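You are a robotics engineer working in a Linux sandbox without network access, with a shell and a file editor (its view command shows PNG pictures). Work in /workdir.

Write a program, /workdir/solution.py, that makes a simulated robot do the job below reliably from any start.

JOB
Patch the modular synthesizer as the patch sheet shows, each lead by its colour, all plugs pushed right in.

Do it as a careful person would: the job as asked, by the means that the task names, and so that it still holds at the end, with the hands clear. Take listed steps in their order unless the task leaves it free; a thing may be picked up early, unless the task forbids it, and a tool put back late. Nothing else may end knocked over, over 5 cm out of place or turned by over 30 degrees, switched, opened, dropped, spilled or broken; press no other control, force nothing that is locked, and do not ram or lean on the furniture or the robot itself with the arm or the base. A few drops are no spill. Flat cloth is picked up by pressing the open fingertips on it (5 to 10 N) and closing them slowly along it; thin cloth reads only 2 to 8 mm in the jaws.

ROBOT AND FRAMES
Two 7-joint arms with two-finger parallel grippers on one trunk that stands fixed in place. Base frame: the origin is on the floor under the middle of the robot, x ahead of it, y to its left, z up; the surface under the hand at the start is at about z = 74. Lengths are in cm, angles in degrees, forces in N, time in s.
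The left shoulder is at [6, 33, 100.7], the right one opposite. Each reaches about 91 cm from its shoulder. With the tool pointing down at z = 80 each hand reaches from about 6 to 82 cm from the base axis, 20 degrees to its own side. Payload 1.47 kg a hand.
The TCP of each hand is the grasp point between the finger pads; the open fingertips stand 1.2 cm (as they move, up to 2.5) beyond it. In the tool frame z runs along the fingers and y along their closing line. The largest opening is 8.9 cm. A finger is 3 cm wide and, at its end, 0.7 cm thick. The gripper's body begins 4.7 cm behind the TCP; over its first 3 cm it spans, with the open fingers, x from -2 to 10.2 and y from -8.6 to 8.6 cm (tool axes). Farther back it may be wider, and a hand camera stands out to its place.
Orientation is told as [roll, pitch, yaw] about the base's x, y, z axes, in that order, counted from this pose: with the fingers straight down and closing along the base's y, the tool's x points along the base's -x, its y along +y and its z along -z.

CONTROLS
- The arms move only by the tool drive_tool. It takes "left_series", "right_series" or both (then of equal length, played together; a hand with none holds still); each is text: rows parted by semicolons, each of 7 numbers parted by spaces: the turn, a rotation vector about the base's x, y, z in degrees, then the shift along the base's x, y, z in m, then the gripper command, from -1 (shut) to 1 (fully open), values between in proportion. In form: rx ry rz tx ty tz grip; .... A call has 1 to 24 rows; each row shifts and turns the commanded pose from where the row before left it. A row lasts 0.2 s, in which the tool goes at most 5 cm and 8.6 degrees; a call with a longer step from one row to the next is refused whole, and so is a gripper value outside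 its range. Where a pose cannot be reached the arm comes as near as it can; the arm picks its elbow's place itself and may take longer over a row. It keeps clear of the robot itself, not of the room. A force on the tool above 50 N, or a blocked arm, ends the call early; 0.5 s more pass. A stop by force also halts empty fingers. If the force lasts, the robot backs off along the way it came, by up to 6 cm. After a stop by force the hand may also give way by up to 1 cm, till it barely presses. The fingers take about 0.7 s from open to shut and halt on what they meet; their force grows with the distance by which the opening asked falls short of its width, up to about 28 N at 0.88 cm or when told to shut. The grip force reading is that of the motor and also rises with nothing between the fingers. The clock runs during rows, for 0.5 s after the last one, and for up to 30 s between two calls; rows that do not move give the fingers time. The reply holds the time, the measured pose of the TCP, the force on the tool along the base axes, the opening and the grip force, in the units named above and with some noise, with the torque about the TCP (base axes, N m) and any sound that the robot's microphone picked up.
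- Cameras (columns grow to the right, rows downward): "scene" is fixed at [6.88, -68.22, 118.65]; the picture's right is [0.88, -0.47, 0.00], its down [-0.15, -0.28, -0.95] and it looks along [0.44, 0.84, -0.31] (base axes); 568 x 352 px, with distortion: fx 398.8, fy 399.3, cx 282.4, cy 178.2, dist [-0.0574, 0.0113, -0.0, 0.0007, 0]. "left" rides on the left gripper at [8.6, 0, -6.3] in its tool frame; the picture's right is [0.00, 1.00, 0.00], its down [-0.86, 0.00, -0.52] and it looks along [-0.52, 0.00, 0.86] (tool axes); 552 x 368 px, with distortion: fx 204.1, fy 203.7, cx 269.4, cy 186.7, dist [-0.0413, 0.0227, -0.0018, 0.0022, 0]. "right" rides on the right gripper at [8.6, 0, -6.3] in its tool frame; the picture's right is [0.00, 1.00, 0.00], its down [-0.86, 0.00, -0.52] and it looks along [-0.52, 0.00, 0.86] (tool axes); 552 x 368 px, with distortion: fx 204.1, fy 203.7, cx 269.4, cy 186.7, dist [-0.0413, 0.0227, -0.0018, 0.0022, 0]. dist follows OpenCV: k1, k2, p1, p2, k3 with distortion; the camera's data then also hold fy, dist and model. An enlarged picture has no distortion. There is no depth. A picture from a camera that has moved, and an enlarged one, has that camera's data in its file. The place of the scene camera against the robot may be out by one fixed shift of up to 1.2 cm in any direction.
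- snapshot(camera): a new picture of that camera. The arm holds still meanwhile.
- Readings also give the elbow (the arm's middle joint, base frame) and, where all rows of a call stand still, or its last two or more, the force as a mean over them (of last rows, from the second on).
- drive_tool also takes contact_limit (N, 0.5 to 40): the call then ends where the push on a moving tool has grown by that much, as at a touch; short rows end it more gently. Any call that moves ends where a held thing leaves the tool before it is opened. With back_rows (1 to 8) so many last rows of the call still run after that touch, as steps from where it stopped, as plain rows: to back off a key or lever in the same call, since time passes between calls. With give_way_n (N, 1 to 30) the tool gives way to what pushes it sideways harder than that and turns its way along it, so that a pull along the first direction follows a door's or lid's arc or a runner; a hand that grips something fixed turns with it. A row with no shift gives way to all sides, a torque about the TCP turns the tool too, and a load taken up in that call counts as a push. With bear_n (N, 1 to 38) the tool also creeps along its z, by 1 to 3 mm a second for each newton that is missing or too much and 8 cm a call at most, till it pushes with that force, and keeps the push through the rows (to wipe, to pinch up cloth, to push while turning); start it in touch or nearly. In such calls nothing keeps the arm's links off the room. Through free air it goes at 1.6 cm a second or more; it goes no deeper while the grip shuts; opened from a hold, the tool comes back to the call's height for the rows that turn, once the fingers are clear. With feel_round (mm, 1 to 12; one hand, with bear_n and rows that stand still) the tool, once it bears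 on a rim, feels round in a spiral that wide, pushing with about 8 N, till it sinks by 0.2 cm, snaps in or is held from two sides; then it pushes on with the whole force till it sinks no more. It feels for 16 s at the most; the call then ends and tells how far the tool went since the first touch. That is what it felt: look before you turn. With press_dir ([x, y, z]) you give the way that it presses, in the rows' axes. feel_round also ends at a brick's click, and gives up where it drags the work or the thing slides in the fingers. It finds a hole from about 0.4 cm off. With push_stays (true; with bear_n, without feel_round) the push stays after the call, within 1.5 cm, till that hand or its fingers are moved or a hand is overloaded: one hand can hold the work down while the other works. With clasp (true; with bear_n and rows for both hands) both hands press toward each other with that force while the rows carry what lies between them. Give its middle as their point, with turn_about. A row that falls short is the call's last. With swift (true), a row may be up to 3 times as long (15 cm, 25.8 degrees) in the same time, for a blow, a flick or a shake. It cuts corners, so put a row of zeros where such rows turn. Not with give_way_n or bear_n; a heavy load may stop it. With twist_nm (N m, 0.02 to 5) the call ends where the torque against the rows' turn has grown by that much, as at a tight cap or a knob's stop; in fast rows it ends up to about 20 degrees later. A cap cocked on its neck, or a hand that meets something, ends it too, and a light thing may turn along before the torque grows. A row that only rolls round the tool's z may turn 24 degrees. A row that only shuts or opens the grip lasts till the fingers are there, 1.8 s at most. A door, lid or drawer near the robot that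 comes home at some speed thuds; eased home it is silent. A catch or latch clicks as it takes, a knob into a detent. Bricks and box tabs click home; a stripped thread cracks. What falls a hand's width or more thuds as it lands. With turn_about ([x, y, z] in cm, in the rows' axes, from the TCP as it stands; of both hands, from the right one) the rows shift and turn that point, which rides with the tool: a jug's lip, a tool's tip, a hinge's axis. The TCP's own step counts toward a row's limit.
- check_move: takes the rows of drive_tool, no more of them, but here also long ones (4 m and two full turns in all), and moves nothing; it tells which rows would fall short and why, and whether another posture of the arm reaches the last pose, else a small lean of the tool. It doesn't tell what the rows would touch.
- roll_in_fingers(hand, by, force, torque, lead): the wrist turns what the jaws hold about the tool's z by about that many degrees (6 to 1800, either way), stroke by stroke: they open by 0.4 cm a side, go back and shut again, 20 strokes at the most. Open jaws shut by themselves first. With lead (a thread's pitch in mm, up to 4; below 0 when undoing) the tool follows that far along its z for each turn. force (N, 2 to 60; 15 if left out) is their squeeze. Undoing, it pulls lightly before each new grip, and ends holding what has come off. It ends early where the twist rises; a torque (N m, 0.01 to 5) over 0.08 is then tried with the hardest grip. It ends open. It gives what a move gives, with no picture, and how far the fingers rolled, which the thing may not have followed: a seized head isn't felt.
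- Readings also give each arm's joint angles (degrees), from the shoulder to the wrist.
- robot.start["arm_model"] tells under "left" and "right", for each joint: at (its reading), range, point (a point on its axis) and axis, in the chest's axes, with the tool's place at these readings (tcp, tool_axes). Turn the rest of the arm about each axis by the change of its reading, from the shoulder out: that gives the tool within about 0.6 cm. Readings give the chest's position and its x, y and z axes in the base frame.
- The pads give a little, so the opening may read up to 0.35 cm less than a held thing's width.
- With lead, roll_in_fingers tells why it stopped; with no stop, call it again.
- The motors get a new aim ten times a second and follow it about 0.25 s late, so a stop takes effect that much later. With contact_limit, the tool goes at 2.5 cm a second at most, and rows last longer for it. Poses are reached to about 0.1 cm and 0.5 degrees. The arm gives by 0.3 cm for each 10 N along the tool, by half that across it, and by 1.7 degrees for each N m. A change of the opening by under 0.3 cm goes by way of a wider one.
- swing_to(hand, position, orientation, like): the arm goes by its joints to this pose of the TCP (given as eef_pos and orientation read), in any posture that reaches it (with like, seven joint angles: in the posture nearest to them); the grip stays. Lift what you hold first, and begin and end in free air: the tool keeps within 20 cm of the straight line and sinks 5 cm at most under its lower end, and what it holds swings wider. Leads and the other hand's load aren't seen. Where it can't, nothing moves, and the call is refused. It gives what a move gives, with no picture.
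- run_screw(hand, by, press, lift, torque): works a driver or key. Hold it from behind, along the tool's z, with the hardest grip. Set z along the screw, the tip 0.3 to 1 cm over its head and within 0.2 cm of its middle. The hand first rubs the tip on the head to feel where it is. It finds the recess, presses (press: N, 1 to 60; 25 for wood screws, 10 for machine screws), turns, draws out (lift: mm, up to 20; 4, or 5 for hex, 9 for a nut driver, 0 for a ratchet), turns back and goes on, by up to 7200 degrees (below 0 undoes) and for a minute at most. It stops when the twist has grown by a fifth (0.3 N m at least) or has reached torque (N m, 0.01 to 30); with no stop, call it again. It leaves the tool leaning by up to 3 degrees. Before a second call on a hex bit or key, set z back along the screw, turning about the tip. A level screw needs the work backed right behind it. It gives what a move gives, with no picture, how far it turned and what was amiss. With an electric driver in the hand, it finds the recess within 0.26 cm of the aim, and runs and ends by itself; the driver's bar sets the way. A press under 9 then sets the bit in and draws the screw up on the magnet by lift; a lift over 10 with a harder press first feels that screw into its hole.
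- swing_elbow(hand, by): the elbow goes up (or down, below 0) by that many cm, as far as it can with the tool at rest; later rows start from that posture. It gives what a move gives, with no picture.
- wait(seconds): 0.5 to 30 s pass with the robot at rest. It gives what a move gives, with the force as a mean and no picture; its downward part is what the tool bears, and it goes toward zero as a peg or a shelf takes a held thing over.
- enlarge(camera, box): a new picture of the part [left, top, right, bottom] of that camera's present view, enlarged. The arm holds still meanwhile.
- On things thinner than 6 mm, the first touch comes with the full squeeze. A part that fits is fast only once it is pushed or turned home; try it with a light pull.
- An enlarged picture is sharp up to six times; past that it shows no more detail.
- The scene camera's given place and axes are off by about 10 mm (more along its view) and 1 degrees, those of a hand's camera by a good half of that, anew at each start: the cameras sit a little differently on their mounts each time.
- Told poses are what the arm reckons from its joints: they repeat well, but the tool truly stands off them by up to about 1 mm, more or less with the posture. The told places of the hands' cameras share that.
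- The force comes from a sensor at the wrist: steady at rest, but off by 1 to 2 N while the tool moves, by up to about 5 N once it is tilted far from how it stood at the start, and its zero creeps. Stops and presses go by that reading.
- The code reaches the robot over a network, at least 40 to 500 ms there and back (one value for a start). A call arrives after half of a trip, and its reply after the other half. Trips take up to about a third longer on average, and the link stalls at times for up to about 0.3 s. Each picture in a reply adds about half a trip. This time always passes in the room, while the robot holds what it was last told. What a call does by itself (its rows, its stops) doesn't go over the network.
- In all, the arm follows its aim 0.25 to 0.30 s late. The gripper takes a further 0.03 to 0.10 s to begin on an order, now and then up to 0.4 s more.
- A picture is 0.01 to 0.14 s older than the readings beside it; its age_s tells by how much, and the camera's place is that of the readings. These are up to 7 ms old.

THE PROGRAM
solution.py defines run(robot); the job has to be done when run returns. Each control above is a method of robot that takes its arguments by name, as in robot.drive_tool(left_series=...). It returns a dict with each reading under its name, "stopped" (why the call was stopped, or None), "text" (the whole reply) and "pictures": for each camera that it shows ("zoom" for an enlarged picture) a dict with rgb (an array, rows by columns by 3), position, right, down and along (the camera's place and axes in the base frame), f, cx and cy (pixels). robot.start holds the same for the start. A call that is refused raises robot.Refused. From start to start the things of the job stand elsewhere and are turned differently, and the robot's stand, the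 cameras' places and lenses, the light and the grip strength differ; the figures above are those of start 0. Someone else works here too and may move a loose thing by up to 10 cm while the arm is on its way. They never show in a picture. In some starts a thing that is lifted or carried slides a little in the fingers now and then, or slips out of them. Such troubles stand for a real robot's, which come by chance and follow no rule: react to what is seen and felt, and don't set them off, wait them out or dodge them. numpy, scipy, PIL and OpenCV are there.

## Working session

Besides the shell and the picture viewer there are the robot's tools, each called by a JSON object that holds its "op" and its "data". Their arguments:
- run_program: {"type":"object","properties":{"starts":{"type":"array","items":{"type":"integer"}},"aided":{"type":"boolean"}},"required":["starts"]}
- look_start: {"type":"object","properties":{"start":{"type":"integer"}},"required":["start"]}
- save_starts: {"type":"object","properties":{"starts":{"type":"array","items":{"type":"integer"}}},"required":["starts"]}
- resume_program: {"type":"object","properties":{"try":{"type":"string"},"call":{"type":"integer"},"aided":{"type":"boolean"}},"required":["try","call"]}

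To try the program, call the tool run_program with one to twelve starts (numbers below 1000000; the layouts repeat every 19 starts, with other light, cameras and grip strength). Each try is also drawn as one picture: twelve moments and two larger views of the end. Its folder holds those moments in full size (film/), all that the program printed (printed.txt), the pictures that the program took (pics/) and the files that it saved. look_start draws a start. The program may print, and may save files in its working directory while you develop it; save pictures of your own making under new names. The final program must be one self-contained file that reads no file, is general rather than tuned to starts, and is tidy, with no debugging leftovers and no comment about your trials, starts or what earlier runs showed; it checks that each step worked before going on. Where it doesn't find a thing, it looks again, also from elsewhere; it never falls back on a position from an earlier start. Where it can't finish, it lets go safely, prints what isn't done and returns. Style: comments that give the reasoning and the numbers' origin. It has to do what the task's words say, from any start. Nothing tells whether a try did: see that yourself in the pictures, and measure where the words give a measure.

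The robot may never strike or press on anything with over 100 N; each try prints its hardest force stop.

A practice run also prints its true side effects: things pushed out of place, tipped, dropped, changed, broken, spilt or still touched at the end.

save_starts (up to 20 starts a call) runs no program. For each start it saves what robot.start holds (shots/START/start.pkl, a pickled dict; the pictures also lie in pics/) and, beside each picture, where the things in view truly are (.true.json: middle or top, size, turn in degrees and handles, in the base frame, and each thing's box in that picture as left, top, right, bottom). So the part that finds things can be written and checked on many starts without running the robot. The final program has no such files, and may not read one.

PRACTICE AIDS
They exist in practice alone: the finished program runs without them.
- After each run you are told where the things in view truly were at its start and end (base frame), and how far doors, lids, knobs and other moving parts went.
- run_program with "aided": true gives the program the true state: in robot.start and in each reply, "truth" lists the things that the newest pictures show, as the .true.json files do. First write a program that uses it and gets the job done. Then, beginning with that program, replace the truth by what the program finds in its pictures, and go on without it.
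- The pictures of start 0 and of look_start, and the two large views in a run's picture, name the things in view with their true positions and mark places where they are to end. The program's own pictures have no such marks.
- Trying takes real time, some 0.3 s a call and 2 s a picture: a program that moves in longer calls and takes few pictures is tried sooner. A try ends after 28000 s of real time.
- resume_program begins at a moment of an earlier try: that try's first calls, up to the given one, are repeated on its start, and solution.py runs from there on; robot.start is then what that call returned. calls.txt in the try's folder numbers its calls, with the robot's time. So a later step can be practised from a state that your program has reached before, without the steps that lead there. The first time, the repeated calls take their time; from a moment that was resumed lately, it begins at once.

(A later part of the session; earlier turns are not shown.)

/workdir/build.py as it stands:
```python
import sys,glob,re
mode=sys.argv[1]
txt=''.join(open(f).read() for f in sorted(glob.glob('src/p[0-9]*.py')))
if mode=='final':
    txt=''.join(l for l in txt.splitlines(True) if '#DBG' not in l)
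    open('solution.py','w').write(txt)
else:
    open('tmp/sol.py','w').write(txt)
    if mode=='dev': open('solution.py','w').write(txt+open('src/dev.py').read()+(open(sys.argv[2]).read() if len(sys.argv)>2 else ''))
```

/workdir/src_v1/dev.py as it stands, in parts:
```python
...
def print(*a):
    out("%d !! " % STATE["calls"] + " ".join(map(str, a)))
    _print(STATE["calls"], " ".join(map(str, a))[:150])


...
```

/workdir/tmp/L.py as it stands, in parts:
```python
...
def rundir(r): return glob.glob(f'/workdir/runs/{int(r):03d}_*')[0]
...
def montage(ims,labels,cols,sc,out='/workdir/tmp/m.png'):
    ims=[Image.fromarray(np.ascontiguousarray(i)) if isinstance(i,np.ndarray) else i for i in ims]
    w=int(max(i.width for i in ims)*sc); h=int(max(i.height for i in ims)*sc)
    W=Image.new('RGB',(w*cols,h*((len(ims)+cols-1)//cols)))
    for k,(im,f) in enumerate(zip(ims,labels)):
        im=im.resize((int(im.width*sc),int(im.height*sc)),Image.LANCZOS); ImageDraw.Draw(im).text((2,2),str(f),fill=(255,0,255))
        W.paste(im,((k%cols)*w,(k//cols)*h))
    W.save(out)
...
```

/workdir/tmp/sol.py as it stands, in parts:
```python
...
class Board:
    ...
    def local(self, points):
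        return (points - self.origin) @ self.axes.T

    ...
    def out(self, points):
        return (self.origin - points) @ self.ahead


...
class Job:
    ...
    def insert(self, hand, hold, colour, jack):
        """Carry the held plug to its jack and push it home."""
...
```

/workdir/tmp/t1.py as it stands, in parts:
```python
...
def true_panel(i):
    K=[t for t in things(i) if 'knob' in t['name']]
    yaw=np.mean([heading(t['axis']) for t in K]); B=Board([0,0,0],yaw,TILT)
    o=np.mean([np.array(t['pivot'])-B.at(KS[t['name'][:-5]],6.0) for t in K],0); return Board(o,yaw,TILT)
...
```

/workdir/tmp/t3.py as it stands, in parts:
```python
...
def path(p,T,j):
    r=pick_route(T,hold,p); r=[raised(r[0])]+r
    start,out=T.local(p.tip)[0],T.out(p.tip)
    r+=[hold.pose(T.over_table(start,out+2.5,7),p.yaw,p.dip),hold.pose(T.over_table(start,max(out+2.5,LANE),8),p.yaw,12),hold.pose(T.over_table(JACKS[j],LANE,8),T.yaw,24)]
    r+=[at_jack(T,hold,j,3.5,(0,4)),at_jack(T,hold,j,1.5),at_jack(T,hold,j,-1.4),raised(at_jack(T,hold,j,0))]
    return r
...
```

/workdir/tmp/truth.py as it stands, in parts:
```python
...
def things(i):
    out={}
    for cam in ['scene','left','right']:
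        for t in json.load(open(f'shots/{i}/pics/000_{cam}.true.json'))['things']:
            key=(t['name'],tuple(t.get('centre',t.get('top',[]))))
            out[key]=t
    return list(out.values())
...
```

```bash
cd /workdir; cat tmp/L.py tmp/t3.py tmp/t5.py tmp/t9.py tmp/truth.py tmp/t1.py; ls runs; nproc; free -g
```

```text
import sys,glob,pickle,os; sys.path.insert(0,'/workdir/tmp')
from sol import *
from PIL import Image, ImageDraw
np.set_printoptions(precision=2,suppress=True,linewidth=170)
def rundir(r): return glob.glob(f'/workdir/runs/{int(r):03d}_*')[0]
def files(r):
    d=rundir(r); calls=[int(l.split()[0]) for l in open(d+'/calls.txt') if l.split()[-1] in('enlarge','snapshot')]
    fs=[f for f in sorted(glob.glob(d+'/pics/*.png'),key=lambda f:int(os.path.basename(f).split('_')[0])) if '/000_' not in f]
    return dict(zip(calls,fs))
def load(r):
    F=files(r); L=pickle.load(open(rundir(r)+'/log.pkl','rb'))
    def back(v):
        if isinstance(v,list): return [back(x) for x in v]
        if isinstance(v,dict) and 'view' in v:
            p=dict(v['view']); p['rgb']=np.array(Image.open(F[int(p['file'].split('_')[0])]).convert('RGB')); w=View(p); w.eye,w.axes=v['eye'],v['axes']; return w
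        if isinstance(v,dict) and 'plug' in v: return Plug(*v['plug'])
        if isinstance(v,dict) and 'board' in v:
            b=Board([0,0,0],0,0); b.__dict__.update(v['board']); return b
        return v
    return [(t,c,{k:back(v) for k,v in kw.items()}) for t,c,kw in L]
def montage(ims,labels,cols,sc,out='/workdir/tmp/m.png'):
    ims=[Image.fromarray(np.ascontiguousarray(i)) if isinstance(i,np.ndarray) else i for i in ims]
    w=int(max(i.width for i in ims)*sc); h=int(max(i.height for i in ims)*sc)
    W=Image.new('RGB',(w*cols,h*((len(ims)+cols-1)//cols)))
    for k,(im,f) in enumerate(zip(ims,labels)):
        im=im.resize((int(im.width*sc),int(im.height*sc)),Image.LANCZOS); ImageDraw.Draw(im).text((2,2),str(f),fill=(255,0,255))
        W.paste(im,((k%cols)*w,(k//cols)*h))
    W.save(out)
if __name__=='__main__':   # L.py cols scale run:call,call ...
    if os.path.exists('/workdir/tmp/m.png'): os.remove('/workdir/tmp/m.png')
    ims=[];lab=[]
    for a in sys.argv[3:]:
        r,cs=a.split(':'); F=files(r)
        for c in cs.split(','): ims.append(Image.open(F[int(c)]).convert('RGB')); lab.append(f'{r}:{c}')
    montage(ims,lab,int(sys.argv[1]),float(sys.argv[2]))
import sys,time,pickle; sys.path.insert(0,'tmp')
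from sol import *; from truth import things; from t1 import true_panel
np.set_printoptions(precision=0,suppress=True,linewidth=170)
WALL=[64,58.7,49,49,53.6,48.8,54.3,64,59,64,58.7,48.9,59,48.9,48.9,54,53.5,48.5,58.5]
PATCH={'yellow':[1,5],'red':[3,4],'blue':[6,9],'green':[8,10]}
HOME=np.array([0,-45,0,122,0,103,-120.])
hold=Hold.planned()
def path(p,T,j):
    r=pick_route(T,hold,p); r=[raised(r[0])]+r
    start,out=T.local(p.tip)[0],T.out(p.tip)
    r+=[hold.pose(T.over_table(start,out+2.5,7),p.yaw,p.dip),hold.pose(T.over_table(start,max(out+2.5,LANE),8),p.yaw,12),hold.pose(T.over_table(JACKS[j],LANE,8),T.yaw,24)]
    r+=[at_jack(T,hold,j,3.5,(0,4)),at_jack(T,hold,j,1.5),at_jack(T,hold,j,-1.4),raised(at_jack(T,hold,j,0))]
    return r
def rate(K,room,P):
    s=''
    for h,o in(('left','right'),('right','left')):
        f,m=K[h].plan(P,room,K[o].links(HOME[None])[0]); s+=' '+h[0]
        for sel in (f[:,5]>0,f[:,5]<=0): s+=' %2s'%('%.0f'%m[sel].max() if sel.any() and m[sel].max()>0 else '-')
    return s
if __name__=='__main__':
  for i in range(19):
    d=pickle.load(open(f'shots/{i}/start.pkl','rb')); T=true_panel(i); room=Room(T,WALL[i])
    K={h:Kinematics(d,h) for h in('left','right')}; s='%2d'%i; t=time.time()
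    for c in COLOURS:
        tr=sorted([x for x in things(i) if x['name']==c+' mini plug'],key=lambda x:-x['centre'][1])
        mid=np.mean([T.local(np.array(x['centre']))[0] for x in tr]); left=mid<JACKS[PATCH[c]].mean()
        x=tr[1] if left else tr[0]; j=PATCH[c][0] if c=='yellow' or not left else PATCH[c][1]
        p=Plug(np.array(x['centre'])-0.2*direction(x['yaw']+90),x['yaw']+90,0); P=path(p,T,j)
        s+=f' |{c[0]} h{room.hand_clearance(in_steps(P)):4.1f}'+rate(K,room,P)
    for yaw in (40,70,100):
        p=Plug(T.over_table(-27,12,0.5),T.yaw+yaw,0); P=path(p,T,5); s+=f' |B{yaw}'+rate(K,room,P)
    print(s,round(time.time()-t,1))
import sys; sys.path.insert(0,'tmp')
from sol import *; from truth import things; from t1 import true_panel
WALL=[64,58.7,49,49,53.6,48.8,54.3,64,59,64,58.7,48.9,59,48.9,48.9,54,53.5,48.5,58.5]
for i in range(19):
    T=true_panel(i); s=f'{i:2d} P({T.origin[0]:.0f},{T.origin[1]:3.0f},{T.yaw:2.0f}) W{WALL[i]:.0f}'
    for c in COLOURS:
        tr=sorted([x for x in things(i) if x['name']==c+' mini plug'],key=lambda x:-x['centre'][1])
        s+=' |'+c[0]
        for x in tr:
            m=np.array(x['centre']); s+=f' {T.local(m)[0]:.0f},{T.out(m):.0f}'
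        s+=f' {wrapped(tr[0]["yaw"]+90-T.yaw):.0f}°'
    print(s)
import sys; sys.path.insert(0,'/workdir/tmp')
from L import *
d=pickle.load(open('shots/0/start.pkl','rb')); K=Kinematics(d,'left')
# joint's pivot, along (joint, cm), aside (joint, cm)
B=np.array([(1,2,0,1,-8.5),(1,2,13,1,-8),(1,2,20,1,0),(3,4,0,3,0),(3,4,0,3,7.5),(5,4,-23,3,7),(5,4,-22,3,0),(5,4,-11,5,2),(5,4,0,5,4),(5,4,0,5,0),(6,6,0,5,0),(6,6,-11,5,0)])
def balls(K,q):
    pos,ax,P,H=[x[0] for x in K.chain(q[None])]
    i=B.astype(int)
    A=H*K.sense
    return P[i[:,0]]+B[:,2:3]*A[i[:,1]]+B[:,4:5]*H[i[:,3]]*-K.sense
ims=[]
def draw(v,K,q,Z=1.4):
    im=np.ascontiguousarray((255*(v.rgb/255.)**0.7).astype(np.uint8))
    im=cv2.resize(im,None,fx=Z,fy=Z)
    for n,b in enumerate(balls(K,q)):
        z=(b-v.eye)@v.axes[2]
        if z>8: 
            p=tuple((Z*v.project(b)).astype(int).tolist()); cv2.circle(im,p,int(Z*v.f*LINK_RADIUS/z),(255,0,0),1); cv2.putText(im,str(n),p,0,.5,(0,0,255))
    return im
for t,c,k in load(13): ims.append(draw(k['zoom'],K,k['q']))
for i in (10,3):
    d=pickle.load(open(f'shots/{i}/start.pkl','rb')); ims.append(draw(View(d['pictures']['scene']),Kinematics(d,'left'),np.array(d['left_joint angles'])))
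montage(ims,range(6),2,0.9)
print(K.chain(PARKED[None])[3], Kinematics(d,'right').chain(PARKED[None])[3])
import json,numpy as np,pickle
def things(i):
    out={}
    for cam in ['scene','left','right']:
        for t in json.load(open(f'shots/{i}/pics/000_{cam}.true.json'))['things']:
            key=(t['name'],tuple(t.get('centre',t.get('top',[]))))
            out[key]=t
    return list(out.values())
if __name__=='__main__':
    names=set()
    for i in range(19):
        T=things(i)
        names|={t['name'] for t in T}
        k=[t for t in T if t['name']=='amplifier offset knob'][0]
        d=pickle.load(open(f'shots/{i}/start.pkl','rb'))
        print(i,'knob',k['pivot'],'yaw',round(np.degrees(np.arctan2(k['axis'][1],k['axis'][0]))),'L',d['left_eef_pos'],'R',d['right_eef_pos'],d['chest position'])
        print('   ',' | '.join(f"{t['name'][0]} {t['centre'][0]:.0f},{t['centre'][1]:.0f},{t['yaw']+90:.0f}" for t in sorted(T,key=lambda t:t['name']) if 'mini plug' in t['name']))
    print(names)
    for t in things(4):
        if 'plug' not in t['name'] and 'lead' not in t['name']: print({k:v for k,v in t.items() if k in('name','centre','size','yaw','pivot','top')})
import sys,time,pickle; sys.path.insert(0,'tmp')
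from sol import *; from truth import things
np.set_printoptions(precision=2,suppress=True,linewidth=170)
KS={'amplifier offset':15.6,'amplifier gain':11.4,'envelope decay':6,'filter resonance':.6,'filter frequency':-3.6,'oscillator tune':-9,'lfo rate':-15}
def true_panel(i):
    K=[t for t in things(i) if 'knob' in t['name']]
    yaw=np.mean([heading(t['axis']) for t in K]); B=Board([0,0,0],yaw,TILT)
    o=np.mean([np.array(t['pivot'])-B.at(KS[t['name'][:-5]],6.0) for t in K],0); return Board(o,yaw,TILT)
if __name__=='__main__':
  for i in range(19):
    d=pickle.load(open(f'shots/{i}/start.pkl','rb')); T=true_panel(i); s=f'{i} {T.origin} {T.yaw:.1f}'
    for c in('scene','left','right'):
        t=time.time(); v=View(d['pictures'][c]); sc,b=search_panel(v); f=fit_panel(v,b)
        s+=f' | {sc:.2f} {(b.origin-T.origin).round(1)} {b.yaw-T.yaw:.0f} {"ok" if f else "--"}'
    print(s,round(time.time()-t,1))
  L=pickle.load(open('runs/005_start0/log.pkl','rb'))
  for use in((3,4,5,10),(14,15,16,21),range(8),range(11,19)):
    t=time.time(); m,b=fit_mount([L[k][1] for k in use],true_panel(0)); print(m,b.origin,b.yaw,time.time()-t)
002_start0
003_start0
004_start0
005_start0
006_start0
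007_start0
008_start6
009_start0
010_start0
010_start2
010_start6
011_start2
012_start2
013_start0
2
               total        used        free      shared  buff/cache   available
Mem:               3           0           3           0           0           3
Swap:              0           0           0
```

```bash
cd /workdir && cat runs/010_start6/log.txt | cut -c1-260
```

```text
3 t0 sheet score=0.76 patch={'yellow': [1, 5], 'red': [3, 4], 'blue': [6, 9], 'green': [8, 10]}
9 t11 travel side=left margin=3.00 direct=3.00 joints=[   0.7  -45.    -0.3  122.    -0.4  103.1 -119.6]
11 t14 travel side=left margin=3.00 direct=3.00 joints=[  20.4   19.3   17.    89.5   -9.    68.1 -141.5]
13 t17 travel side=left margin=3.00 direct=3.00 joints=[ 35.8  20.4  11.5  89.1 -25.1  72.7 -81.6]
15 t19 travel side=left margin=3.00 direct=-99.00 joints=[ 36.3  -0.4  13.5 126.5 -49.8  43.5 -87.1]
17 t26 swung n=1 margin=3.00 aim=[-58.4  -12.3   88.9  119.83  17.95  41.37 170.05] off=[ 0.3  -1.4  -0.6   0.07  2.05  0.23 -1.25]
19 t27 calibrated side=left n=4 mount=[ 0.57  0.05 -0.05 -0.53 -0.47  0.13] origin=[53.75 -1.94 80.11] yaw=-0.71 wall=54.06
19 t27 travel side=left margin=3.00 direct=3.00 joints=[-58.1 -13.7  88.2 119.9  20.   41.6 168.7]
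21 t30 survey view=021_left colour=yellow plugs=[(51.49 32.73 74.53 y-34.3 d0.0 s0.89) (52.89 37.04 74.53 y-34.0 d0.0 s0.85)] seated={} TRUE [52.93 37.11 74.5 ] y-33 d0 [51.53 32.71 74.5 ] y-33 d0
21 t30 choice side=left colour=yellow jack=1 plug=(51.49 32.73 74.53 y-34.3 d0.0 s0.89) merit=8.04
21 t30 travel side=left margin=3.00 direct=2.44 joints=[-81.2  -3.8  74.8 117.8   4.5  63.7 170.3]
25 t34 fit views=[023_zoom 025_zoom] colour=yellow rough=(51.49 32.73 74.53 y-34.3 d0.0 s0.89) plug=(51.60 32.80 74.47 y-33.3 d0.5 s0.80) TRUE [52.93 37.11 74.5 ] y-33 d0 [51.53 32.71 74.5 ] y-33 d0
29 t40 joints q=[-44.1  17.7  44.4 146.   45.1   2.3  98.6] predicted=[[-1.21 -0.88  1.02  0.17 -1.7   0.81  1.85]]
29 t40 grasp touched=True sunk=-0.08 flat=True opening=1.08 off=[-0.07  0.05  0.07]
30 t45 joints q=[-60.6 -40.3  81.3 135.4  46.9  61.6 170.9] predicted=[[-1.77 -5.11  0.38 -0.99  3.93  3.81 -2.92]]
32 t47 in hand view=032_zoom colour=yellow expected=(49.89 14.56 86.33 y-1.0 d24.0 s1.00) plug=(49.89 14.58 86.28 y-0.9 d24.0 s0.64) d=[ 0.03  0.03 -0.05] TRUE [42.11 28.7  74.7 ] y92 d10 [49.9 14.5 86.2] y0 d24
34 t49 stand-off view=034_zoom seen=B jack=1 d=[ 0.01 -0.01  0.03]
36 t53 try offset=(0, 0) touched=False tip=[ 0.01 -0.04 -0.74] force=[-1.27 -0.01  2.97]
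36 t53    step tip=[ 0.01 -0.04 -0.74] force=[-1.27 -0.01  2.97]
37 t54    step tip=[ 0.01 -0.03 -0.89] force=[-1.63  0.37  6.54]
38 t55    step tip=[ 0.02 -0.02 -1.15] force=[-1.32  0.04  7.04]
      39 ['heard: snap']
39 t56    step tip=[ 0.03 -0.04 -1.41] force=[-0.21  0.87  8.38]
40 t56    step tip=[ 0.05 -0.12 -1.44] force=[-2.11  1.42 16.97]
41 t57 unloaded tip=[ 0.01  0.08 -1.41] force=[ 1.12 -1.58 -7.51]
44 t61    step tip=[ 0.04 -0.32 -0.54] force=[ 0.69  0.48 -0.34]
45 t61    step tip=[ 0.05 -0.36 -0.54] force=[0.27 1.55 6.6 ]
46 t62    step tip=[ 0.03 -0.41 -0.62] force=[-0.43  1.78 15.91]
47 t63 unloaded tip=[-0.01 -0.28 -0.58] force=[ 1.53  2.07 -4.9 ]
49 t66 travel side=left margin=3.00 direct=3.00 joints=[-85.8 -45.1  97.1 113.5  48.9  68.9 170.7]
51 t68 survey view=051_left colour=yellow plugs=[(42.32 27.96 74.53 y80.0 d0.0 s0.95)] seated={1: 'yellow'} TRUE [42.37 27.9  74.5 ] y80 d1 [52.6  11.48 80.6 ] y5 d24
51 t68 choice side=left colour=yellow jack=5 plug=(42.32 27.96 74.53 y80.0 d0.0 s0.95) merit=-3.10
51 t68 travel side=left margin=3.00 direct=-99.00 joints=[-67.7 -49.4  75.7 118.5  48.1  81.5 171.1]
53 t74 swung n=1 margin=3.00 aim=[  0.4   -2.48  25.15 118.46 -23.22  72.   -65.68] off=[-7.7  -0.12  7.55 -0.06  0.32 -0.1  -0.12]
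57 t76 fit views=[055_zoom 057_zoom] colour=yellow rough=(42.32 27.96 74.53 y80.0 d0.0 s0.95) plug=(42.27 28.04 74.44 y79.8 d1.0 s0.79) TRUE [42.37 27.9  74.5 ] y80 d1 [52.6  11.48 80.6 ] y5 d24
61 t83 joints q=[ -8.4   9.6  27.1 144.8 -46.5  40.5 -41.9] predicted=[[-0.95 -0.92  1.14  0.15  1.    0.36 -1.08]]
61 t83 grasp touched=True sunk=-0.12 flat=True opening=1.12 off=[-0.02 -0.06  0.12]
62 t88 joints q=[   9.4   12.8   34.6  120.3   -9.6   49.6 -131.4] predicted=[[-2.51  0.55  2.76 -0.24 -0.98  0.14  1.04]]
64 t90 in hand view=064_zoom colour=yellow expected=(49.71 -0.40 86.39 y-0.9 d24.0 s1.00) plug=(49.70 -0.43 86.30 y-1.6 d23.7 s0.72) d=[ 0.03 -0.07 -0.08] TRUE [49.61 -0.56 86.3 ] y16 d24 [52.6  11.48 80.6 ] y6 d24
66 t91 stand-off view=066_zoom seen=B jack=5 d=[-0.01 -0.09  0.09]
68 t96 try offset=(0, 0) touched=False tip=[ 0.04 -0.   -0.64] force=[0.63 0.86 3.22]
      69 ['heard: snap']
69 t97 bear tip=[ 0.09 -0.1  -1.47] force=[0.78 1.09 7.15] text=heard: snap stopped=None
73 t102 bear tip=[ 0.11 -0.45 -1.26] force=[-0.45  1.91 13.66] text= stopped=None
75 t105 travel side=left margin=3.00 direct=3.00 joints=[  10.4   28.8   30.    97.1  -16.1   59.5 -134.2]
77 t108 survey view=077_left colour=red plugs=[(42.93 13.33 74.53 y-23.3 d0.0 s0.93) (45.66 16.97 74.53 y-22.4 d0.0 s0.92)] seated={1: 'yellow', 5: 'yellow'} TRUE [45.71 16.87 74.5 ] y-22 d0 [43.01 13.27 74.5 ] y-22 d0
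77 t108 choice side=left colour=red jack=3 plug=(42.93 13.33 74.53 y-23.3 d0.0 s0.93) merit=9.34
77 t108 travel side=left margin=2.40 direct=-99.00 joints=[  -4.9  -10.2   26.1  126.8    5.    62.7 -161.8]
79 t114 swung n=1 margin=2.40 aim=[ 30.34  -7.55  14.91 121.48 170.03 -43.9   28.03] off=[-3.44 -0.25  2.89 -0.08  1.07  0.   -1.13]
83 t116 fit views=[081_zoom 083_zoom] colour=red rough=(42.93 13.33 74.53 y-23.3 d0.0 s0.93) plug=(43.22 13.28 74.39 y-22.0 d-0.0 s0.83) TRUE [45.71 16.87 74.5 ] y-22 d0 [43.01 13.27 74.5 ] y-22 d0
83 !! red: the red plug does not lie as it seemed
85 t118 travel side=left margin=3.00 direct=-8.60 joints=[ 21.2  -9.6  10.9 137.9 175.4 -27.9  13. ]
87 t124 swung n=1 margin=3.00 aim=[  20.44  -10.62    4.67  125.83    0.95   64.77 -156.1 ] off=[ 4.06 -0.18 -3.97  0.17 -0.65 -0.17  0.4 ]
89 t125 survey view=089_left colour=red plugs=[(42.91 13.33 74.53 y-22.5 d0.0 s0.92) (45.69 16.91 74.53 y-22.4 d0.0 s0.90)] seated={1: 'yellow', 5: 'yellow'} TRUE [45.71 16.87 74.5 ] y-22 d0 [43.01 13.27 74.5 ] y-22 d0
89 t125 choice side=right colour=red jack=3 plug=(42.91 13.33 74.53 y-22.5 d0.0 s0.92) merit=9.34
91 t128 travel side=right margin=3.00 direct=3.00 joints=[   0.8  -44.9   -0.2  121.9   -0.3  103.1 -119.4]
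93 t131 travel side=right margin=3.00 direct=3.00 joints=[  18.4   13.7   14.2   96.8   -6.5   65.7 -144.6]
95 t134 travel side=right margin=3.00 direct=3.00 joints=[ 32.   15.   11.5  96.7 -24.7  70.1 -82.3]
97 t136 travel side=right margin=3.00 direct=-99.00 joints=[ 32.4  -5.8  13.7 132.3 -48.3  41.7 -89.1]
99 t143 swung n=1 margin=3.00 aim=[-27.84  -8.33  56.14 125.33  10.87  39.7  172.79] off=[-0.56 -0.17  0.56 -0.03  0.03 -0.    0.01]
101 t144 calibrated side=right n=4 mount=[ 0.01  0.61 -1.09 -0.    0.57  0.59] origin=[53.65 -1.92 80.11] yaw=-0.72 wall=54.06
101 t144 travel side=right margin=3.00 direct=-99.00 joints=[-28.5  -8.3  56.9 125.2  10.6  39.7 173.1]
103 t151 swung n=1 margin=3.00 aim=[ 49.59   6.27  15.12 109.92 -28.32  65.63 -80.57] off=[-3.89  0.03  4.18  0.08 -0.58  0.07  0.57]
107 t153 fit views=[105_zoom 107_zoom] colour=red rough=(42.91 13.33 74.53 y-22.5 d0.0 s0.92) plug=(42.93 13.38 74.41 y-21.9 d0.6 s0.84) TRUE [45.71 16.87 74.5 ] y-22 d0 [43.01 13.27 74.5 ] y-22 d0
111 t159 joints q=[ 49.6  37.5  11.2 101.1 -44.2  46.7 -67.6] predicted=[[ 0.07 -0.53 -0.18  0.1   0.69  0.29 -0.49]]
111 t159 grasp touched=True sunk=-0.19 flat=True opening=1.08 off=[-0.08  0.01  0.18]
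112 t162 joints q=[  19.7   14.9   26.5  116.4   -8.4   50.4 -128.5] predicted=[[ 0.67 -0.17 -0.75  0.15  0.06 -0.04 -0.04]]
114 t164 in hand view=114_zoom colour=red expected=(49.67 2.52 86.26 y-0.9 d24.1 s1.00) plug=(49.73 2.55 86.20 y-1.0 d24.3 s0.65) d=[ 0.08  0.02 -0.04] TRUE [44.15 14.61 74.9 ] y75 d17 [49.7   2.41 86.1 ] y-3 d24
116 t166 stand-off view=116_zoom seen=B jack=3 d=[-0.03  0.02  0.03]
118 t170 try offset=(0, 0) touched=False tip=[ 0.01  0.03 -0.82] force=[0.12 0.03 1.65]
118 t170    step tip=[ 0.01  0.03 -0.82] force=[0.12 0.03 1.65]
119 t171    step tip=[ 0.    0.03 -0.92] force=[1.56 0.59 5.06]
120 t172    step tip=[-0.03  0.01 -1.05] force=[1.99 1.17 7.94]
121 t173    step tip=[-0.1  -0.03 -1.29] force=[ 0.59 -0.2   7.57]
      122 ['heard: snap']
122 t174    step tip=[-0.08 -0.04 -1.54] force=[1.51 0.27 9.73]
123 t174    step tip=[-0.1  -0.07 -1.56] force=[ 3.87  1.25 15.39]
124 t175 unloaded tip=[ 0.01  0.08 -1.54] force=[-2.49 -1.06  0.66]
127 t178    step tip=[ 0.  -0.3 -0.9] force=[-1.2   0.31  0.04]
128 t179    step tip=[ 0.   -0.31 -0.91] force=[0.47 0.95 6.22]
129 t180    step tip=[-0.   -0.34 -0.94] force=[ 2.64  1.43 12.53]
130 t181    step tip=[-0.02 -0.43 -0.95] force=[ 3.99  2.22 17.14]
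131 t182 unloaded tip=[-0.   -0.36 -0.96] force=[-2.49 -0.07  0.66]
133 t184 travel side=right margin=3.00 direct=3.00 joints=[  20.5   30.8   24.1   91.8  -13.8   60.1 -131.1]
135 t186 survey view=135_right colour=red plugs=[(44.70 15.34 74.53 y60.1 d0.0 s0.98)] seated={1: 'yellow', 5: 'yellow', 3: 'red'} TRUE [44.8  15.43 74.5 ] y60 d0 [52.5   5.52 80.6 ] y-6 d23
135 t186 choice side=left colour=red jack=4 plug=(44.70 15.34 74.53 y60.1 d0.0 s0.98) merit=-1.51
137 t189 travel side=left margin=3.00 direct=3.00 joints=[   0.7  -45.    -0.4  122.    -0.3  103.  -119.6]
141 t194 fit views=[139_zoom 141_zoom] colour=red rough=(44.70 15.34 74.53 y60.1 d0.0 s0.98) plug=(44.88 15.66 74.39 y60.1 d-0.0 s0.82) TRUE [44.8  15.43 74.5 ] y60 d0 [52.5   5.52 80.6 ] y-6 d23
145 t200 joints q=[  1.5  18.8  32.8 133.8 -52.3  44.9 -44.3] predicted=[[-0.74 -0.37  0.99 -0.09  0.67  0.72 -0.42]]
145 t200 grasp touched=True sunk=-0.18 flat=True opening=1.08 off=[0.04 0.01 0.2 ]
146 t204 joints q=[  -3.     9.9   44.   124.9   -9.2   48.2 -133.7] predicted=[[-1.77  0.64  1.95 -0.41 -0.8   0.44  0.31]]
148 t206 in hand view=148_zoom colour=red expected=(49.57 2.69 86.32 y-0.9 d23.9 s1.00) plug=(49.43 2.74 86.31 y-0.4 d23.8 s0.74) d=[-0.12  0.08 -0.06] TRUE [49.31  2.65 86.3 ] y15 d24 [52.5   5.52 80.6 ] y-6 d24
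150 t208 stand-off view=150_zoom seen=B jack=4 d=[ 0.02 -0.06 -0.03]
152 t212 try offset=(0, 0) touched=True tip=[ 0.05  0.04 -0.27] force=[-0.29  0.57  0.69]
156 t215 in hand view=156_zoom colour=red expected=(49.57 2.61 86.33 y-0.3 d24.1 s1.00) plug=(49.64 2.61 86.47 y-0.6 d25.2 s0.74) d=[ 0.   -0.02  0.1 ] TRUE [49.71  2.44 86.2 ] y16 d24 [52.5   5.52 80.6 ] y-6 d24
158 t217 stand-off view=158_zoom seen=B jack=4 d=[ 0.01  0.04 -0.04]
160 t221 try offset=(0, 0) touched=True tip=[-0.02  0.1  -0.38] force=[ 0.57 -0.38 -2.59]
163 t226 try offset=(0, 0.25) touched=True tip=[-0.01  0.24 -0.22] force=[ 0.39 -1.22 -1.2 ]
166 t229 try offset=(0, -0.25) touched=True tip=[ 0.05 -0.26  0.74] force=[ 0.77 -2.04 -3.77]
169 t233 try offset=(0.2, 0) touched=True tip=[ 0.21 -0.    0.14] force=[ 0.31 -0.27  0.86]
172 t237 try offset=(-0.2, 0) touched=True tip=[-0.19  0.06  0.06] force=[-0.09 -0.13  1.04]
175 t242 try offset=(0, 0.5) touched=True tip=[0.09 0.48 0.03] force=[ 0.51 -0.1   0.72]
178 t246 try offset=(0, -0.5) touched=True tip=[ 0.04 -0.6   0.02] force=[-0.18 -0.4   1.14]
179 !! red: the red plug does not find its jack
181 t249 travel side=left margin=3.00 direct=3.00 joints=[  -0.8   22.    39.5  108.4  -17.8   55.  -134.3]
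183 t251 survey view=183_left colour=red plugs=[(49.15 2.72 74.53 y-123.2 d0.0 s0.61)] seated={1: 'yellow', 5: 'yellow', 3: 'red'} TRUE [47.92  2.38 76.4 ] y-67 d70 [52.5   5.52 80.6 ] y-6 d24
183 !! red: the red plug lies where no hand can take it
185 t254 travel side=left margin=3.00 direct=3.00 joints=[  -4.5    4.3   43.9  105.8   -3.2   71.  -140.5]
187 t255 survey view=187_left colour=red plugs=[(48.75 2.91 74.53 y-101.3 d0.0 s0.64)] seated={1: 'yellow', 5: 'yellow', 3: 'red'} TRUE [47.92  2.38 76.4 ] y-67 d70 [52.5   5.52 80.6 ] y-6 d24
187 !! red: the red plug lies where no hand can take it
191 t260 travel side=right margin=3.00 direct=3.00 joints=[   0.6  -45.    -0.3  122.    -0.2  103.  -119.9]
193 t263 survey view=193_right colour=blue plugs=[(44.21 -18.38 74.53 y0.3 d0.0 s0.97) (42.98 -13.98 74.53 y1.8 d0.0 s0.97)] seated={1: 'yellow', 5: 'yellow', 3: 'red'} TRUE [ 43.1 -13.9  74.5] y0 d0 [ 44.3 -18.3  74.5] y0 d0
193 t263 choice side=right colour=blue jack=6 plug=(42.98 -13.98 74.53 y1.8 d0.0 s0.97) merit=8.94
193 t263 travel side=right margin=3.00 direct=0.65 joints=[  20.1  -13.3    2.   130.8    0.6   62.3 -157.5]
195 t266 swung n=1 margin=2.97 aim=[  66.27  -24.95  -18.81  142.99  -34.16   48.52 -113.53] off=[-1.57  0.25  1.41  0.11  0.66 -0.62 -0.37]
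199 t268 fit views=[197_zoom 199_zoom] colour=blue rough=(42.98 -13.98 74.53 y1.8 d0.0 s0.97) plug=(43.16 -13.92 74.40 y0.3 d0.1 s0.78) TRUE [ 43.1 -13.9  74.5] y0 d0 [ 44.3 -18.3  74.5] y0 d0
203 t274 joints q=[ 47.1  10.  -24.8 148.  -82.9   4.8 -75. ] predicted=[[-0.41 -1.29  0.68  0.88  2.74  0.99 -2.74]]
203 t274 grasp touched=True sunk=-0.18 flat=True opening=1.08 off=[0.04 0.03 0.18]
204 t278 joints q=[  65.6   10.9  -24.   121.4    5.8   48.6 -141.2] predicted=[[ 1.84  0.17 -2.15 -0.17  0.63  0.39 -0.58]]
206 t280 in hand view=206_zoom colour=blue expected=(49.61 -0.41 86.40 y-0.8 d23.8 s1.00) plug=(49.62 -0.35 86.25 y-1.2 d24.1 s0.41) d=[ 0.07  0.04 -0.15] TRUE [49.5 -0.4 86.3] y-1 d24 [40.2 -9.1 75. ] y-91 d20
208 t282 stand-off view=208_zoom seen=B jack=6 d=[0.03 0.02 0.02]
210 t286 try offset=(0, 0) touched=False tip=[-0.02 -0.02 -0.67] force=[-0.66 -0.61  3.35]
211 t288 bear tip=[-0.07 -0.04 -1.46] force=[ 0.88 -0.17  7.03] text= stopped=None
      212 ['heard: snap']
215 t293 bear tip=[-0.05 -0.4  -1.3 ] force=[ 1.46  1.87 14.49] text= stopped=None
217 t296 travel side=right margin=3.00 direct=3.00 joints=[  53.3   22.5  -23.9  104.5   11.    55.5 -155.1]
219 t298 survey view=219_right colour=blue plugs=[(41.94 -12.88 74.53 y-75.6 d0.0 s0.96)] seated={1: 'yellow', 5: 'yellow', 3: 'red', 6: 'blue'} TRUE [52.4 -3.5 80.6] y-1 d24 [ 42.06 -12.91  74.6 ] y-77 d2
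219 t298 choice side=right colour=blue jack=9 plug=(41.94 -12.88 74.53 y-75.6 d0.0 s0.96) merit=-0.33
219 t298 travel side=right margin=3.00 direct=3.00 joints=[  57.4    4.6  -20.5  112.5    1.6   63.4 -143. ]
223 t303 fit views=[221_zoom 223_zoom] colour=blue rough=(41.94 -12.88 74.53 y-75.6 d0.0 s0.96) plug=(42.01 -12.75 74.60 y-76.0 d2.8 s0.80) TRUE [52.4 -3.5 80.6] y-1 d24 [ 42.06 -12.91  74.6 ] y-77 d2
227 t309 joints q=[ 66.1  20.2 -26.4 130.8 -18.6  43.6 -48.8] predicted=[[-1.77 -1.43  1.63  0.17 -1.16  0.87  0.47]]
227 t309 grasp touched=True sunk=0.04 flat=True opening=1.12 off=[-0.03  0.02 -0.04]
228 t314 joints q=[  58.8   -3.1  -28.8  137.    -1.8   45.6 -147.9] predicted=[[ 3.77 -0.25 -3.63  0.05 -0.86  0.05  0.68]]
230 t316 in hand view=230_zoom colour=blue expected=(49.39 -12.31 86.36 y-0.8 d24.0 s1.00) plug=(49.45 -12.27 86.32 y0.1 d26.0 s0.57) d=[ 0.07  0.08 -0.11] TRUE [52.4 -3.5 80.6] y-1 d24 [ 49.41 -12.24  86.2 ] y-18 d25
232 t317 stand-off view=232_zoom seen=B jack=9 d=[-0.01  0.01  0.03]
234 t322 try offset=(0, 0) touched=False tip=[ 0.02 -0.01 -0.75] force=[-1.07  0.05  2.34]
234 t322    step tip=[ 0.02 -0.01 -0.75] force=[-1.07  0.05  2.34]
235 t323    step tip=[ 0.01 -0.02 -0.93] force=[-0.64  1.12  6.09]
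236 t324    step tip=[-0.01 -0.07 -1.09] force=[-0.32  0.46  7.33]
      237 ['heard: snap']
237 t324    step tip=[-0.01 -0.08 -1.41] force=[-0.12 -0.46  6.69]
238 t325    step tip=[-0.05 -0.11 -1.5 ] force=[ 0.65  1.91 13.65]
239 t326    step tip=[-0.06 -0.19 -1.67] force=[ 0.6   1.74 17.73]
240 t327 unloaded tip=[-0.    0.   -1.68] force=[-2.56 -2.16 -5.96]
243 t330    step tip=[ 0.01 -0.34 -0.81] force=[ 0.2  -0.04  0.09]
244 t331    step tip=[-0.03 -0.38 -0.85] force=[0.28 1.57 8.03]
245 t332    step tip=[-0.05 -0.43 -0.87] force=[ 0.85  2.79 14.15]
246 t333    step tip=[-0.04 -0.52 -1.01] force=[ 0.6   1.56 17.88]
247 t334 unloaded tip=[-0.01 -0.34 -0.98] force=[-1.96  1.69 -4.04]
249 t336 travel side=right margin=3.00 direct=-99.00 joints=[  54.8   10.7  -31.4  120.8    6.8   48.1 -159.2]
251 t345 swung n=1 margin=3.00 aim=[-92.04 -13.88  87.64 114.02  15.06  67.28 170.34] off=[-0.26 -1.62 -0.44 -0.12  1.74  0.32 -1.24]
253 t346 survey view=253_right colour=green plugs=[(53.49 -30.56 74.53 y-19.1 d0.0 s0.98) (56.03 -26.74 74.53 y-17.9 d0.0 s0.98)] seated={1: 'yellow', 5: 'yellow', 3: 'red', 6: 'blue', 9: 'blue'} TRUE [ 56.11 -26.74  74.5 ] y-18 d0 [ 53.61 -30.54  74.5 ] y-18 
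253 !! green: the green plug lies where no hand can take it
255 t348 travel side=right margin=3.00 direct=3.00 joints=[-93.2 -25.1  81.7 108.6  25.6  76.7 162. ]
257 t350 survey view=257_right colour=green plugs=[(53.49 -30.65 74.53 y-18.9 d0.0 s0.98) (55.99 -26.85 74.53 y-18.1 d0.0 s0.98)] seated={1: 'yellow', 5: 'yellow', 3: 'red', 6: 'blue', 9: 'blue'} TRUE [ 56.11 -26.74  74.5 ] y-18 d0 [ 53.61 -30.54  74.5 ] y-18 
257 !! green: the green plug lies where no hand can take it
259 t353 travel side=right margin=3.00 direct=3.00 joints=[-95.  -29.7  84.5 105.9  30.1  79.  162.9]
261 t354 survey view=261_right colour=green plugs=[(53.43 -30.59 74.53 y-18.5 d0.0 s0.98) (55.97 -26.79 74.53 y-18.3 d0.0 s0.97)] seated={1: 'yellow', 5: 'yellow', 3: 'red', 6: 'blue', 9: 'blue'} TRUE [ 56.11 -26.74  74.5 ] y-18 d0 [ 53.61 -30.54  74.5 ] y-18 
261 !! green: the green plug lies where no hand can take it
263 t357 travel side=right margin=3.00 direct=3.00 joints=[-95.1 -30.   84.2 105.8  30.4  79.2 162.6]
265 t359 survey view=265_right colour=green plugs=[(53.49 -30.60 74.53 y-19.0 d0.0 s0.98) (56.00 -26.81 74.53 y-18.5 d0.0 s0.97)] seated={1: 'yellow', 5: 'yellow', 3: 'red', 6: 'blue', 9: 'blue'} TRUE [ 56.11 -26.74  74.5 ] y-18 d0 [ 53.61 -30.54  74.5 ] y-18 
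265 !! green: the green plug lies where no hand can take it
267 t362 travel side=right margin=3.00 direct=3.00 joints=[-94.6 -29.6  84.2 106.1  30.1  78.9 163. ]
269 t363 survey view=269_right colour=green plugs=[(53.46 -30.58 74.53 y-19.3 d0.0 s0.98) (55.98 -26.79 74.53 y-18.4 d0.0 s0.97)] seated={1: 'yellow', 5: 'yellow', 3: 'red', 6: 'blue', 9: 'blue'} TRUE [ 56.11 -26.74  74.5 ] y-18 d0 [ 53.61 -30.54  74.5 ] y-18 
269 !! green: the green plug lies where no hand can take it
273 t373 travel side=left margin=3.00 direct=3.00 joints=[   0.4  -45.1   -0.2  122.1   -0.2  103.  -119.8]
275 t376 final view=275_zoom seated={1: 'yellow', 5: 'yellow', 3: 'red', 6: 'blue', 9: 'blue'}
277 t379 travel side=right margin=3.00 direct=3.00 joints=[   0.9  -45.    -0.4  122.    -0.3  103.  -119.5]
279 t382 final view=279_zoom seated={1: 'yellow', 5: 'yellow', 3: 'red', 6: 'blue', 9: 'blue'}
```

```bash
cd /workdir && python3 - <<'E'
s=open('tmp/L.py').read()
s=s.replace("def rundir(r): return glob.glob(f'/workdir/runs/{int(r):03d}_*')[0]","def rundir(r):\n    r,_,k=str(r).partition('.')\n    return sorted(glob.glob(f'/workdir/runs/{int(r):03d}_start'+(k or '*')))[0]")
open('tmp/L.py','w').write(s)
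E
python3 build.py dev; python3 tmp/L.py 3 0.9 10.6:148,150,156,158,183,253; python3 tmp/t5.py; ls runs/010_start6 runs/010_start6/film; sed -n 150,182p runs/010_start6/calls.txt
```

```text
 0 P(50, 15,-2) W64 |y -31,3 -28,0 26° |r -2,9 2,10 11° |b 12,11 16,10 -2° |g 34,-3 38,-0 -17°
 1 P(51,  0, 4) W59 |y -39,2 -36,-1 24° |r -26,2 -24,5 -42° |b 8,10 12,9 -11° |g 16,15 20,17 -14°
 2 P(62, -1,-2) W49 |y -30,6 -25,7 -26° |r -3,17 2,17 15° |b 8,9 13,8 2° |g 23,10 27,13 -20°
 3 P(54, -4, 6) W49 |y -27,7 -22,6 -5° |r -17,13 -13,13 19° |b 14,13 19,12 1° |g 24,7 28,9 -5°
 4 P(63, -4,-1) W54 |y -32,8 -28,5 13° |r -17,11 -13,9 30° |b 2,9 7,9 -20° |g 17,15 20,18 -26°
 5 P(57, -3,-1) W49 |y -30,6 -25,7 -24° |r -8,9 -4,9 15° |b 4,11 8,11 -11° |g 30,4 34,6 -12°
 6 P(54, -2,-1) W54 |y -39,1 -35,2 -32° |r -19,8 -15,11 -21° |b 12,10 16,9 1° |g 25,-3 29,-0 -17°
 7 P(55,  9,-4) W64 |y -34,15 -29,14 -13° |r -21,10 -17,13 -22° |b 2,16 7,16 -15° |g 26,-2 31,-2 18°
 8 P(59,  4, 3) W59 |y -33,-3 -29,-4 4° |r -16,11 -13,15 -37° |b 1,11 5,10 5° |g 29,5 32,8 -24°
 9 P(53, 11, 3) W64 |y -29,12 -26,9 29° |r -20,9 -16,10 12° |b 6,17 11,17 -18° |g 23,14 27,16 -15°
10 P(60,  3,-3) W59 |y -27,16 -22,14 5° |r -7,10 -2,11 11° |b 2,13 6,11 9° |g 17,8 22,8 22°
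11 P(59, -1,-9) W49 |y -26,9 -23,6 38° |r -6,11 -2,14 -20° |b 12,8 16,7 -4° |g 26,-7 30,-5 -4°
12 P(60,  8,-7) W59 |y -21,17 -17,17 -20° |r -10,13 -6,12 40° |b 7,14 11,12 24° |g 29,-1 33,-1 20°
13 P(52, -0, 1) W49 |y -30,4 -25,5 -32° |r -5,17 -0,16 25° |b 4,18 8,16 13° |g 27,5 30,9 -35°
14 P(55, -1,-8) W49 |y -20,17 -17,13 44° |r -1,14 3,15 -1° |b 15,11 18,7 32° |g 24,11 27,12 -11°
15 P(57,  3, 1) W54 |y -32,8 -27,8 -14° |r -12,9 -8,12 -25° |b 12,14 16,15 -33° |g 27,11 31,10 36°
16 P(55, -4, 0) W54 |y -34,13 -29,13 -12° |r -14,13 -11,15 -16° |b -0,14 4,15 -21° |g 23,10 27,13 -23°
17 P(49, -6,-3) W48 |y -33,-1 -29,-0 -24° |r -14,16 -10,18 -6° |b 7,11 12,12 -25° |g 29,-3 32,0 -22°
18 P(62,  6, 1) W58 |y -26,15 -22,16 -31° |r -5,20 -1,21 5° |b 7,15 12,15 -23° |g 30,9 34,9 10°
runs/010_start6:
calls.txt
film
film.png
log.pkl
log.txt
pics
printed.txt
solution.py

runs/010_start6/film:
00_0s.png
01_17s.png
02_45s.png
03_64s.png
04_96s.png
05_114s.png
06_151s.png
07_180s.png
08_229s.png
09_268s.png
10_331s.png
11_385s.png
150 207.8 s enlarge
151 208.9 s drive_tool
152 211.9 s drive_tool
153 212.9 s drive_tool
154 214.1 s drive_tool
155 215.1 s drive_tool
156 215.1 s enlarge
157 216.6 s drive_tool
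158 216.7 s enlarge
159 217.8 s drive_tool
160 220.8 s drive_tool
161 221.8 s drive_tool
162 222.8 s drive_tool
163 225.6 s drive_tool
164 226.6 s drive_tool
165 227.6 s drive_tool
166 228.9 s drive_tool
167 229.9 s drive_tool
168 230.7 s drive_tool
169 232.9 s drive_tool
170 233.9 s drive_tool
171 234.7 s drive_tool
172 237.2 s drive_tool
173 238.2 s drive_tool
174 239.0 s drive_tool
175 241.5 s drive_tool
176 242.5 s drive_tool
177 243.6 s drive_tool
178 246.1 s drive_tool
179 247.1 s drive_tool
180 248.2 s drive_tool
181 249.4 s drive_tool
182 251.3 s drive_tool
```

View /workdir/tmp/m.png

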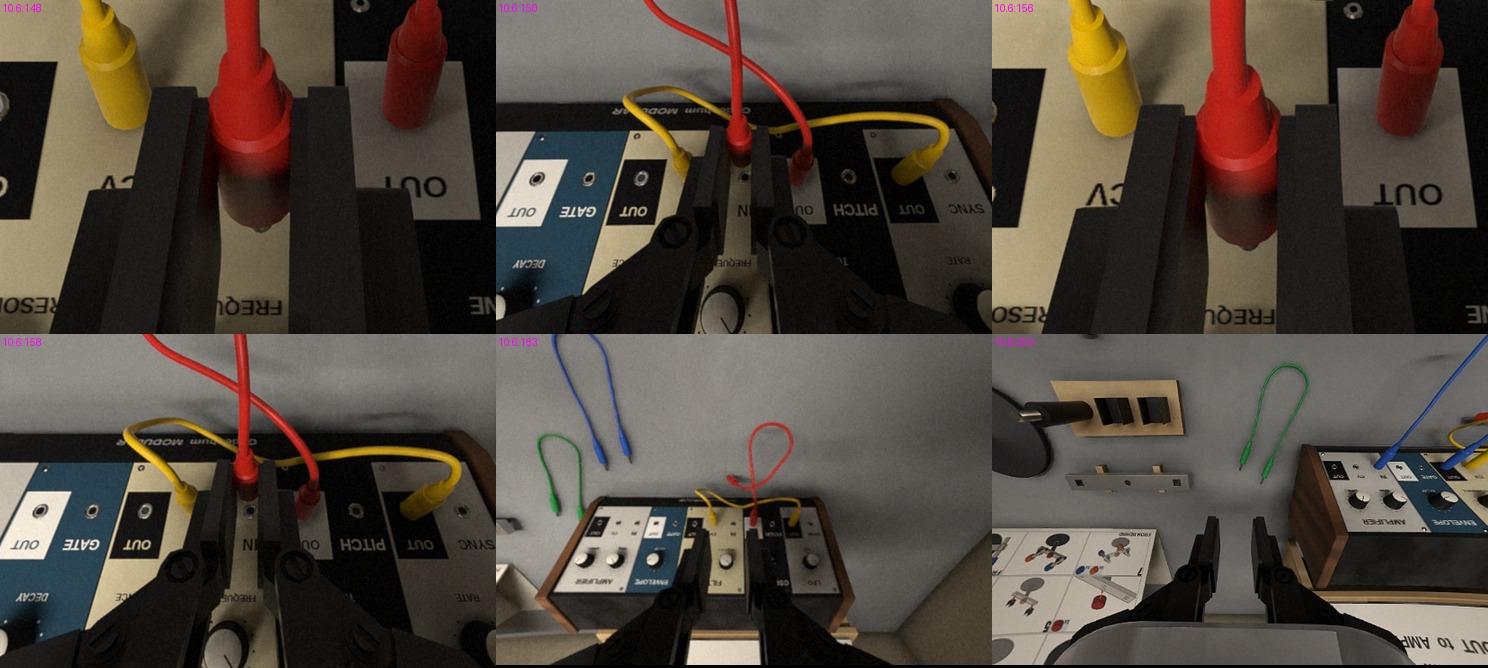

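```bash
cd /workdir && cat > tmp/t10.py <<'E'
import sys; sys.path.insert(0,'tmp')
from sol import *; from truth import things; from t1 import true_panel
import collections
D=collections.defaultdict(list)
for i in range(19):
    T=true_panel(i)
    for t in things(i):
        if 'plug' in t['name'] or 'knob' in t['name']: continue
        c=np.array(t.get('centre',t.get('top',t.get('pivot',[0,0,0]))))
        D[t['name']].append((i,c,t.get('size'),T.local(c)[0],T.out(c)))
for n,v in D.items():
    c=np.array([x[1] for x in v]); s=np.array([x[3:] for x in v])
    print(n,len(v),'xyz',c.min(0).round(),c.max(0).round(),'size',v[0][2],'s,out',s.min(0).round(),s.max(0).round())
E
python3 tmp/t10.py
python3 - <<'E'
import sys; sys.path.insert(0,'/workdir/tmp')
from L import *
ims=[Image.open(f'/workdir/shots/{i}/pics/000_{c}.png').convert('RGB') for i,c in((11,'scene'),(11,'right'),(11,'left'),(8,'scene'),(8,'left'),(0,'scene'),(15,'scene'),(17,'scene'),(1,'left'))]
montage(ims,['11','11r','11l','8','8l','0','15','17','1l'],3,0.9)
E
```

```text
yellow synth lead 19 xyz [33. 13. 74.] [52. 44. 74.] size None s,out [-41.   5.] [-12.  26.]
red synth lead 19 xyz [24. -2. 74.] [45. 33. 74.] size None s,out [-31.  11.] [ 2. 29.]
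blue synth lead 19 xyz [ 27. -23.  74.] [45.  9. 74.] size None s,out [-1. 16.] [21. 26.]
green synth lead 19 xyz [ 27. -33.  74.] [ 52. -13.  74.] size None s,out [14.  3.] [34. 25.]
```

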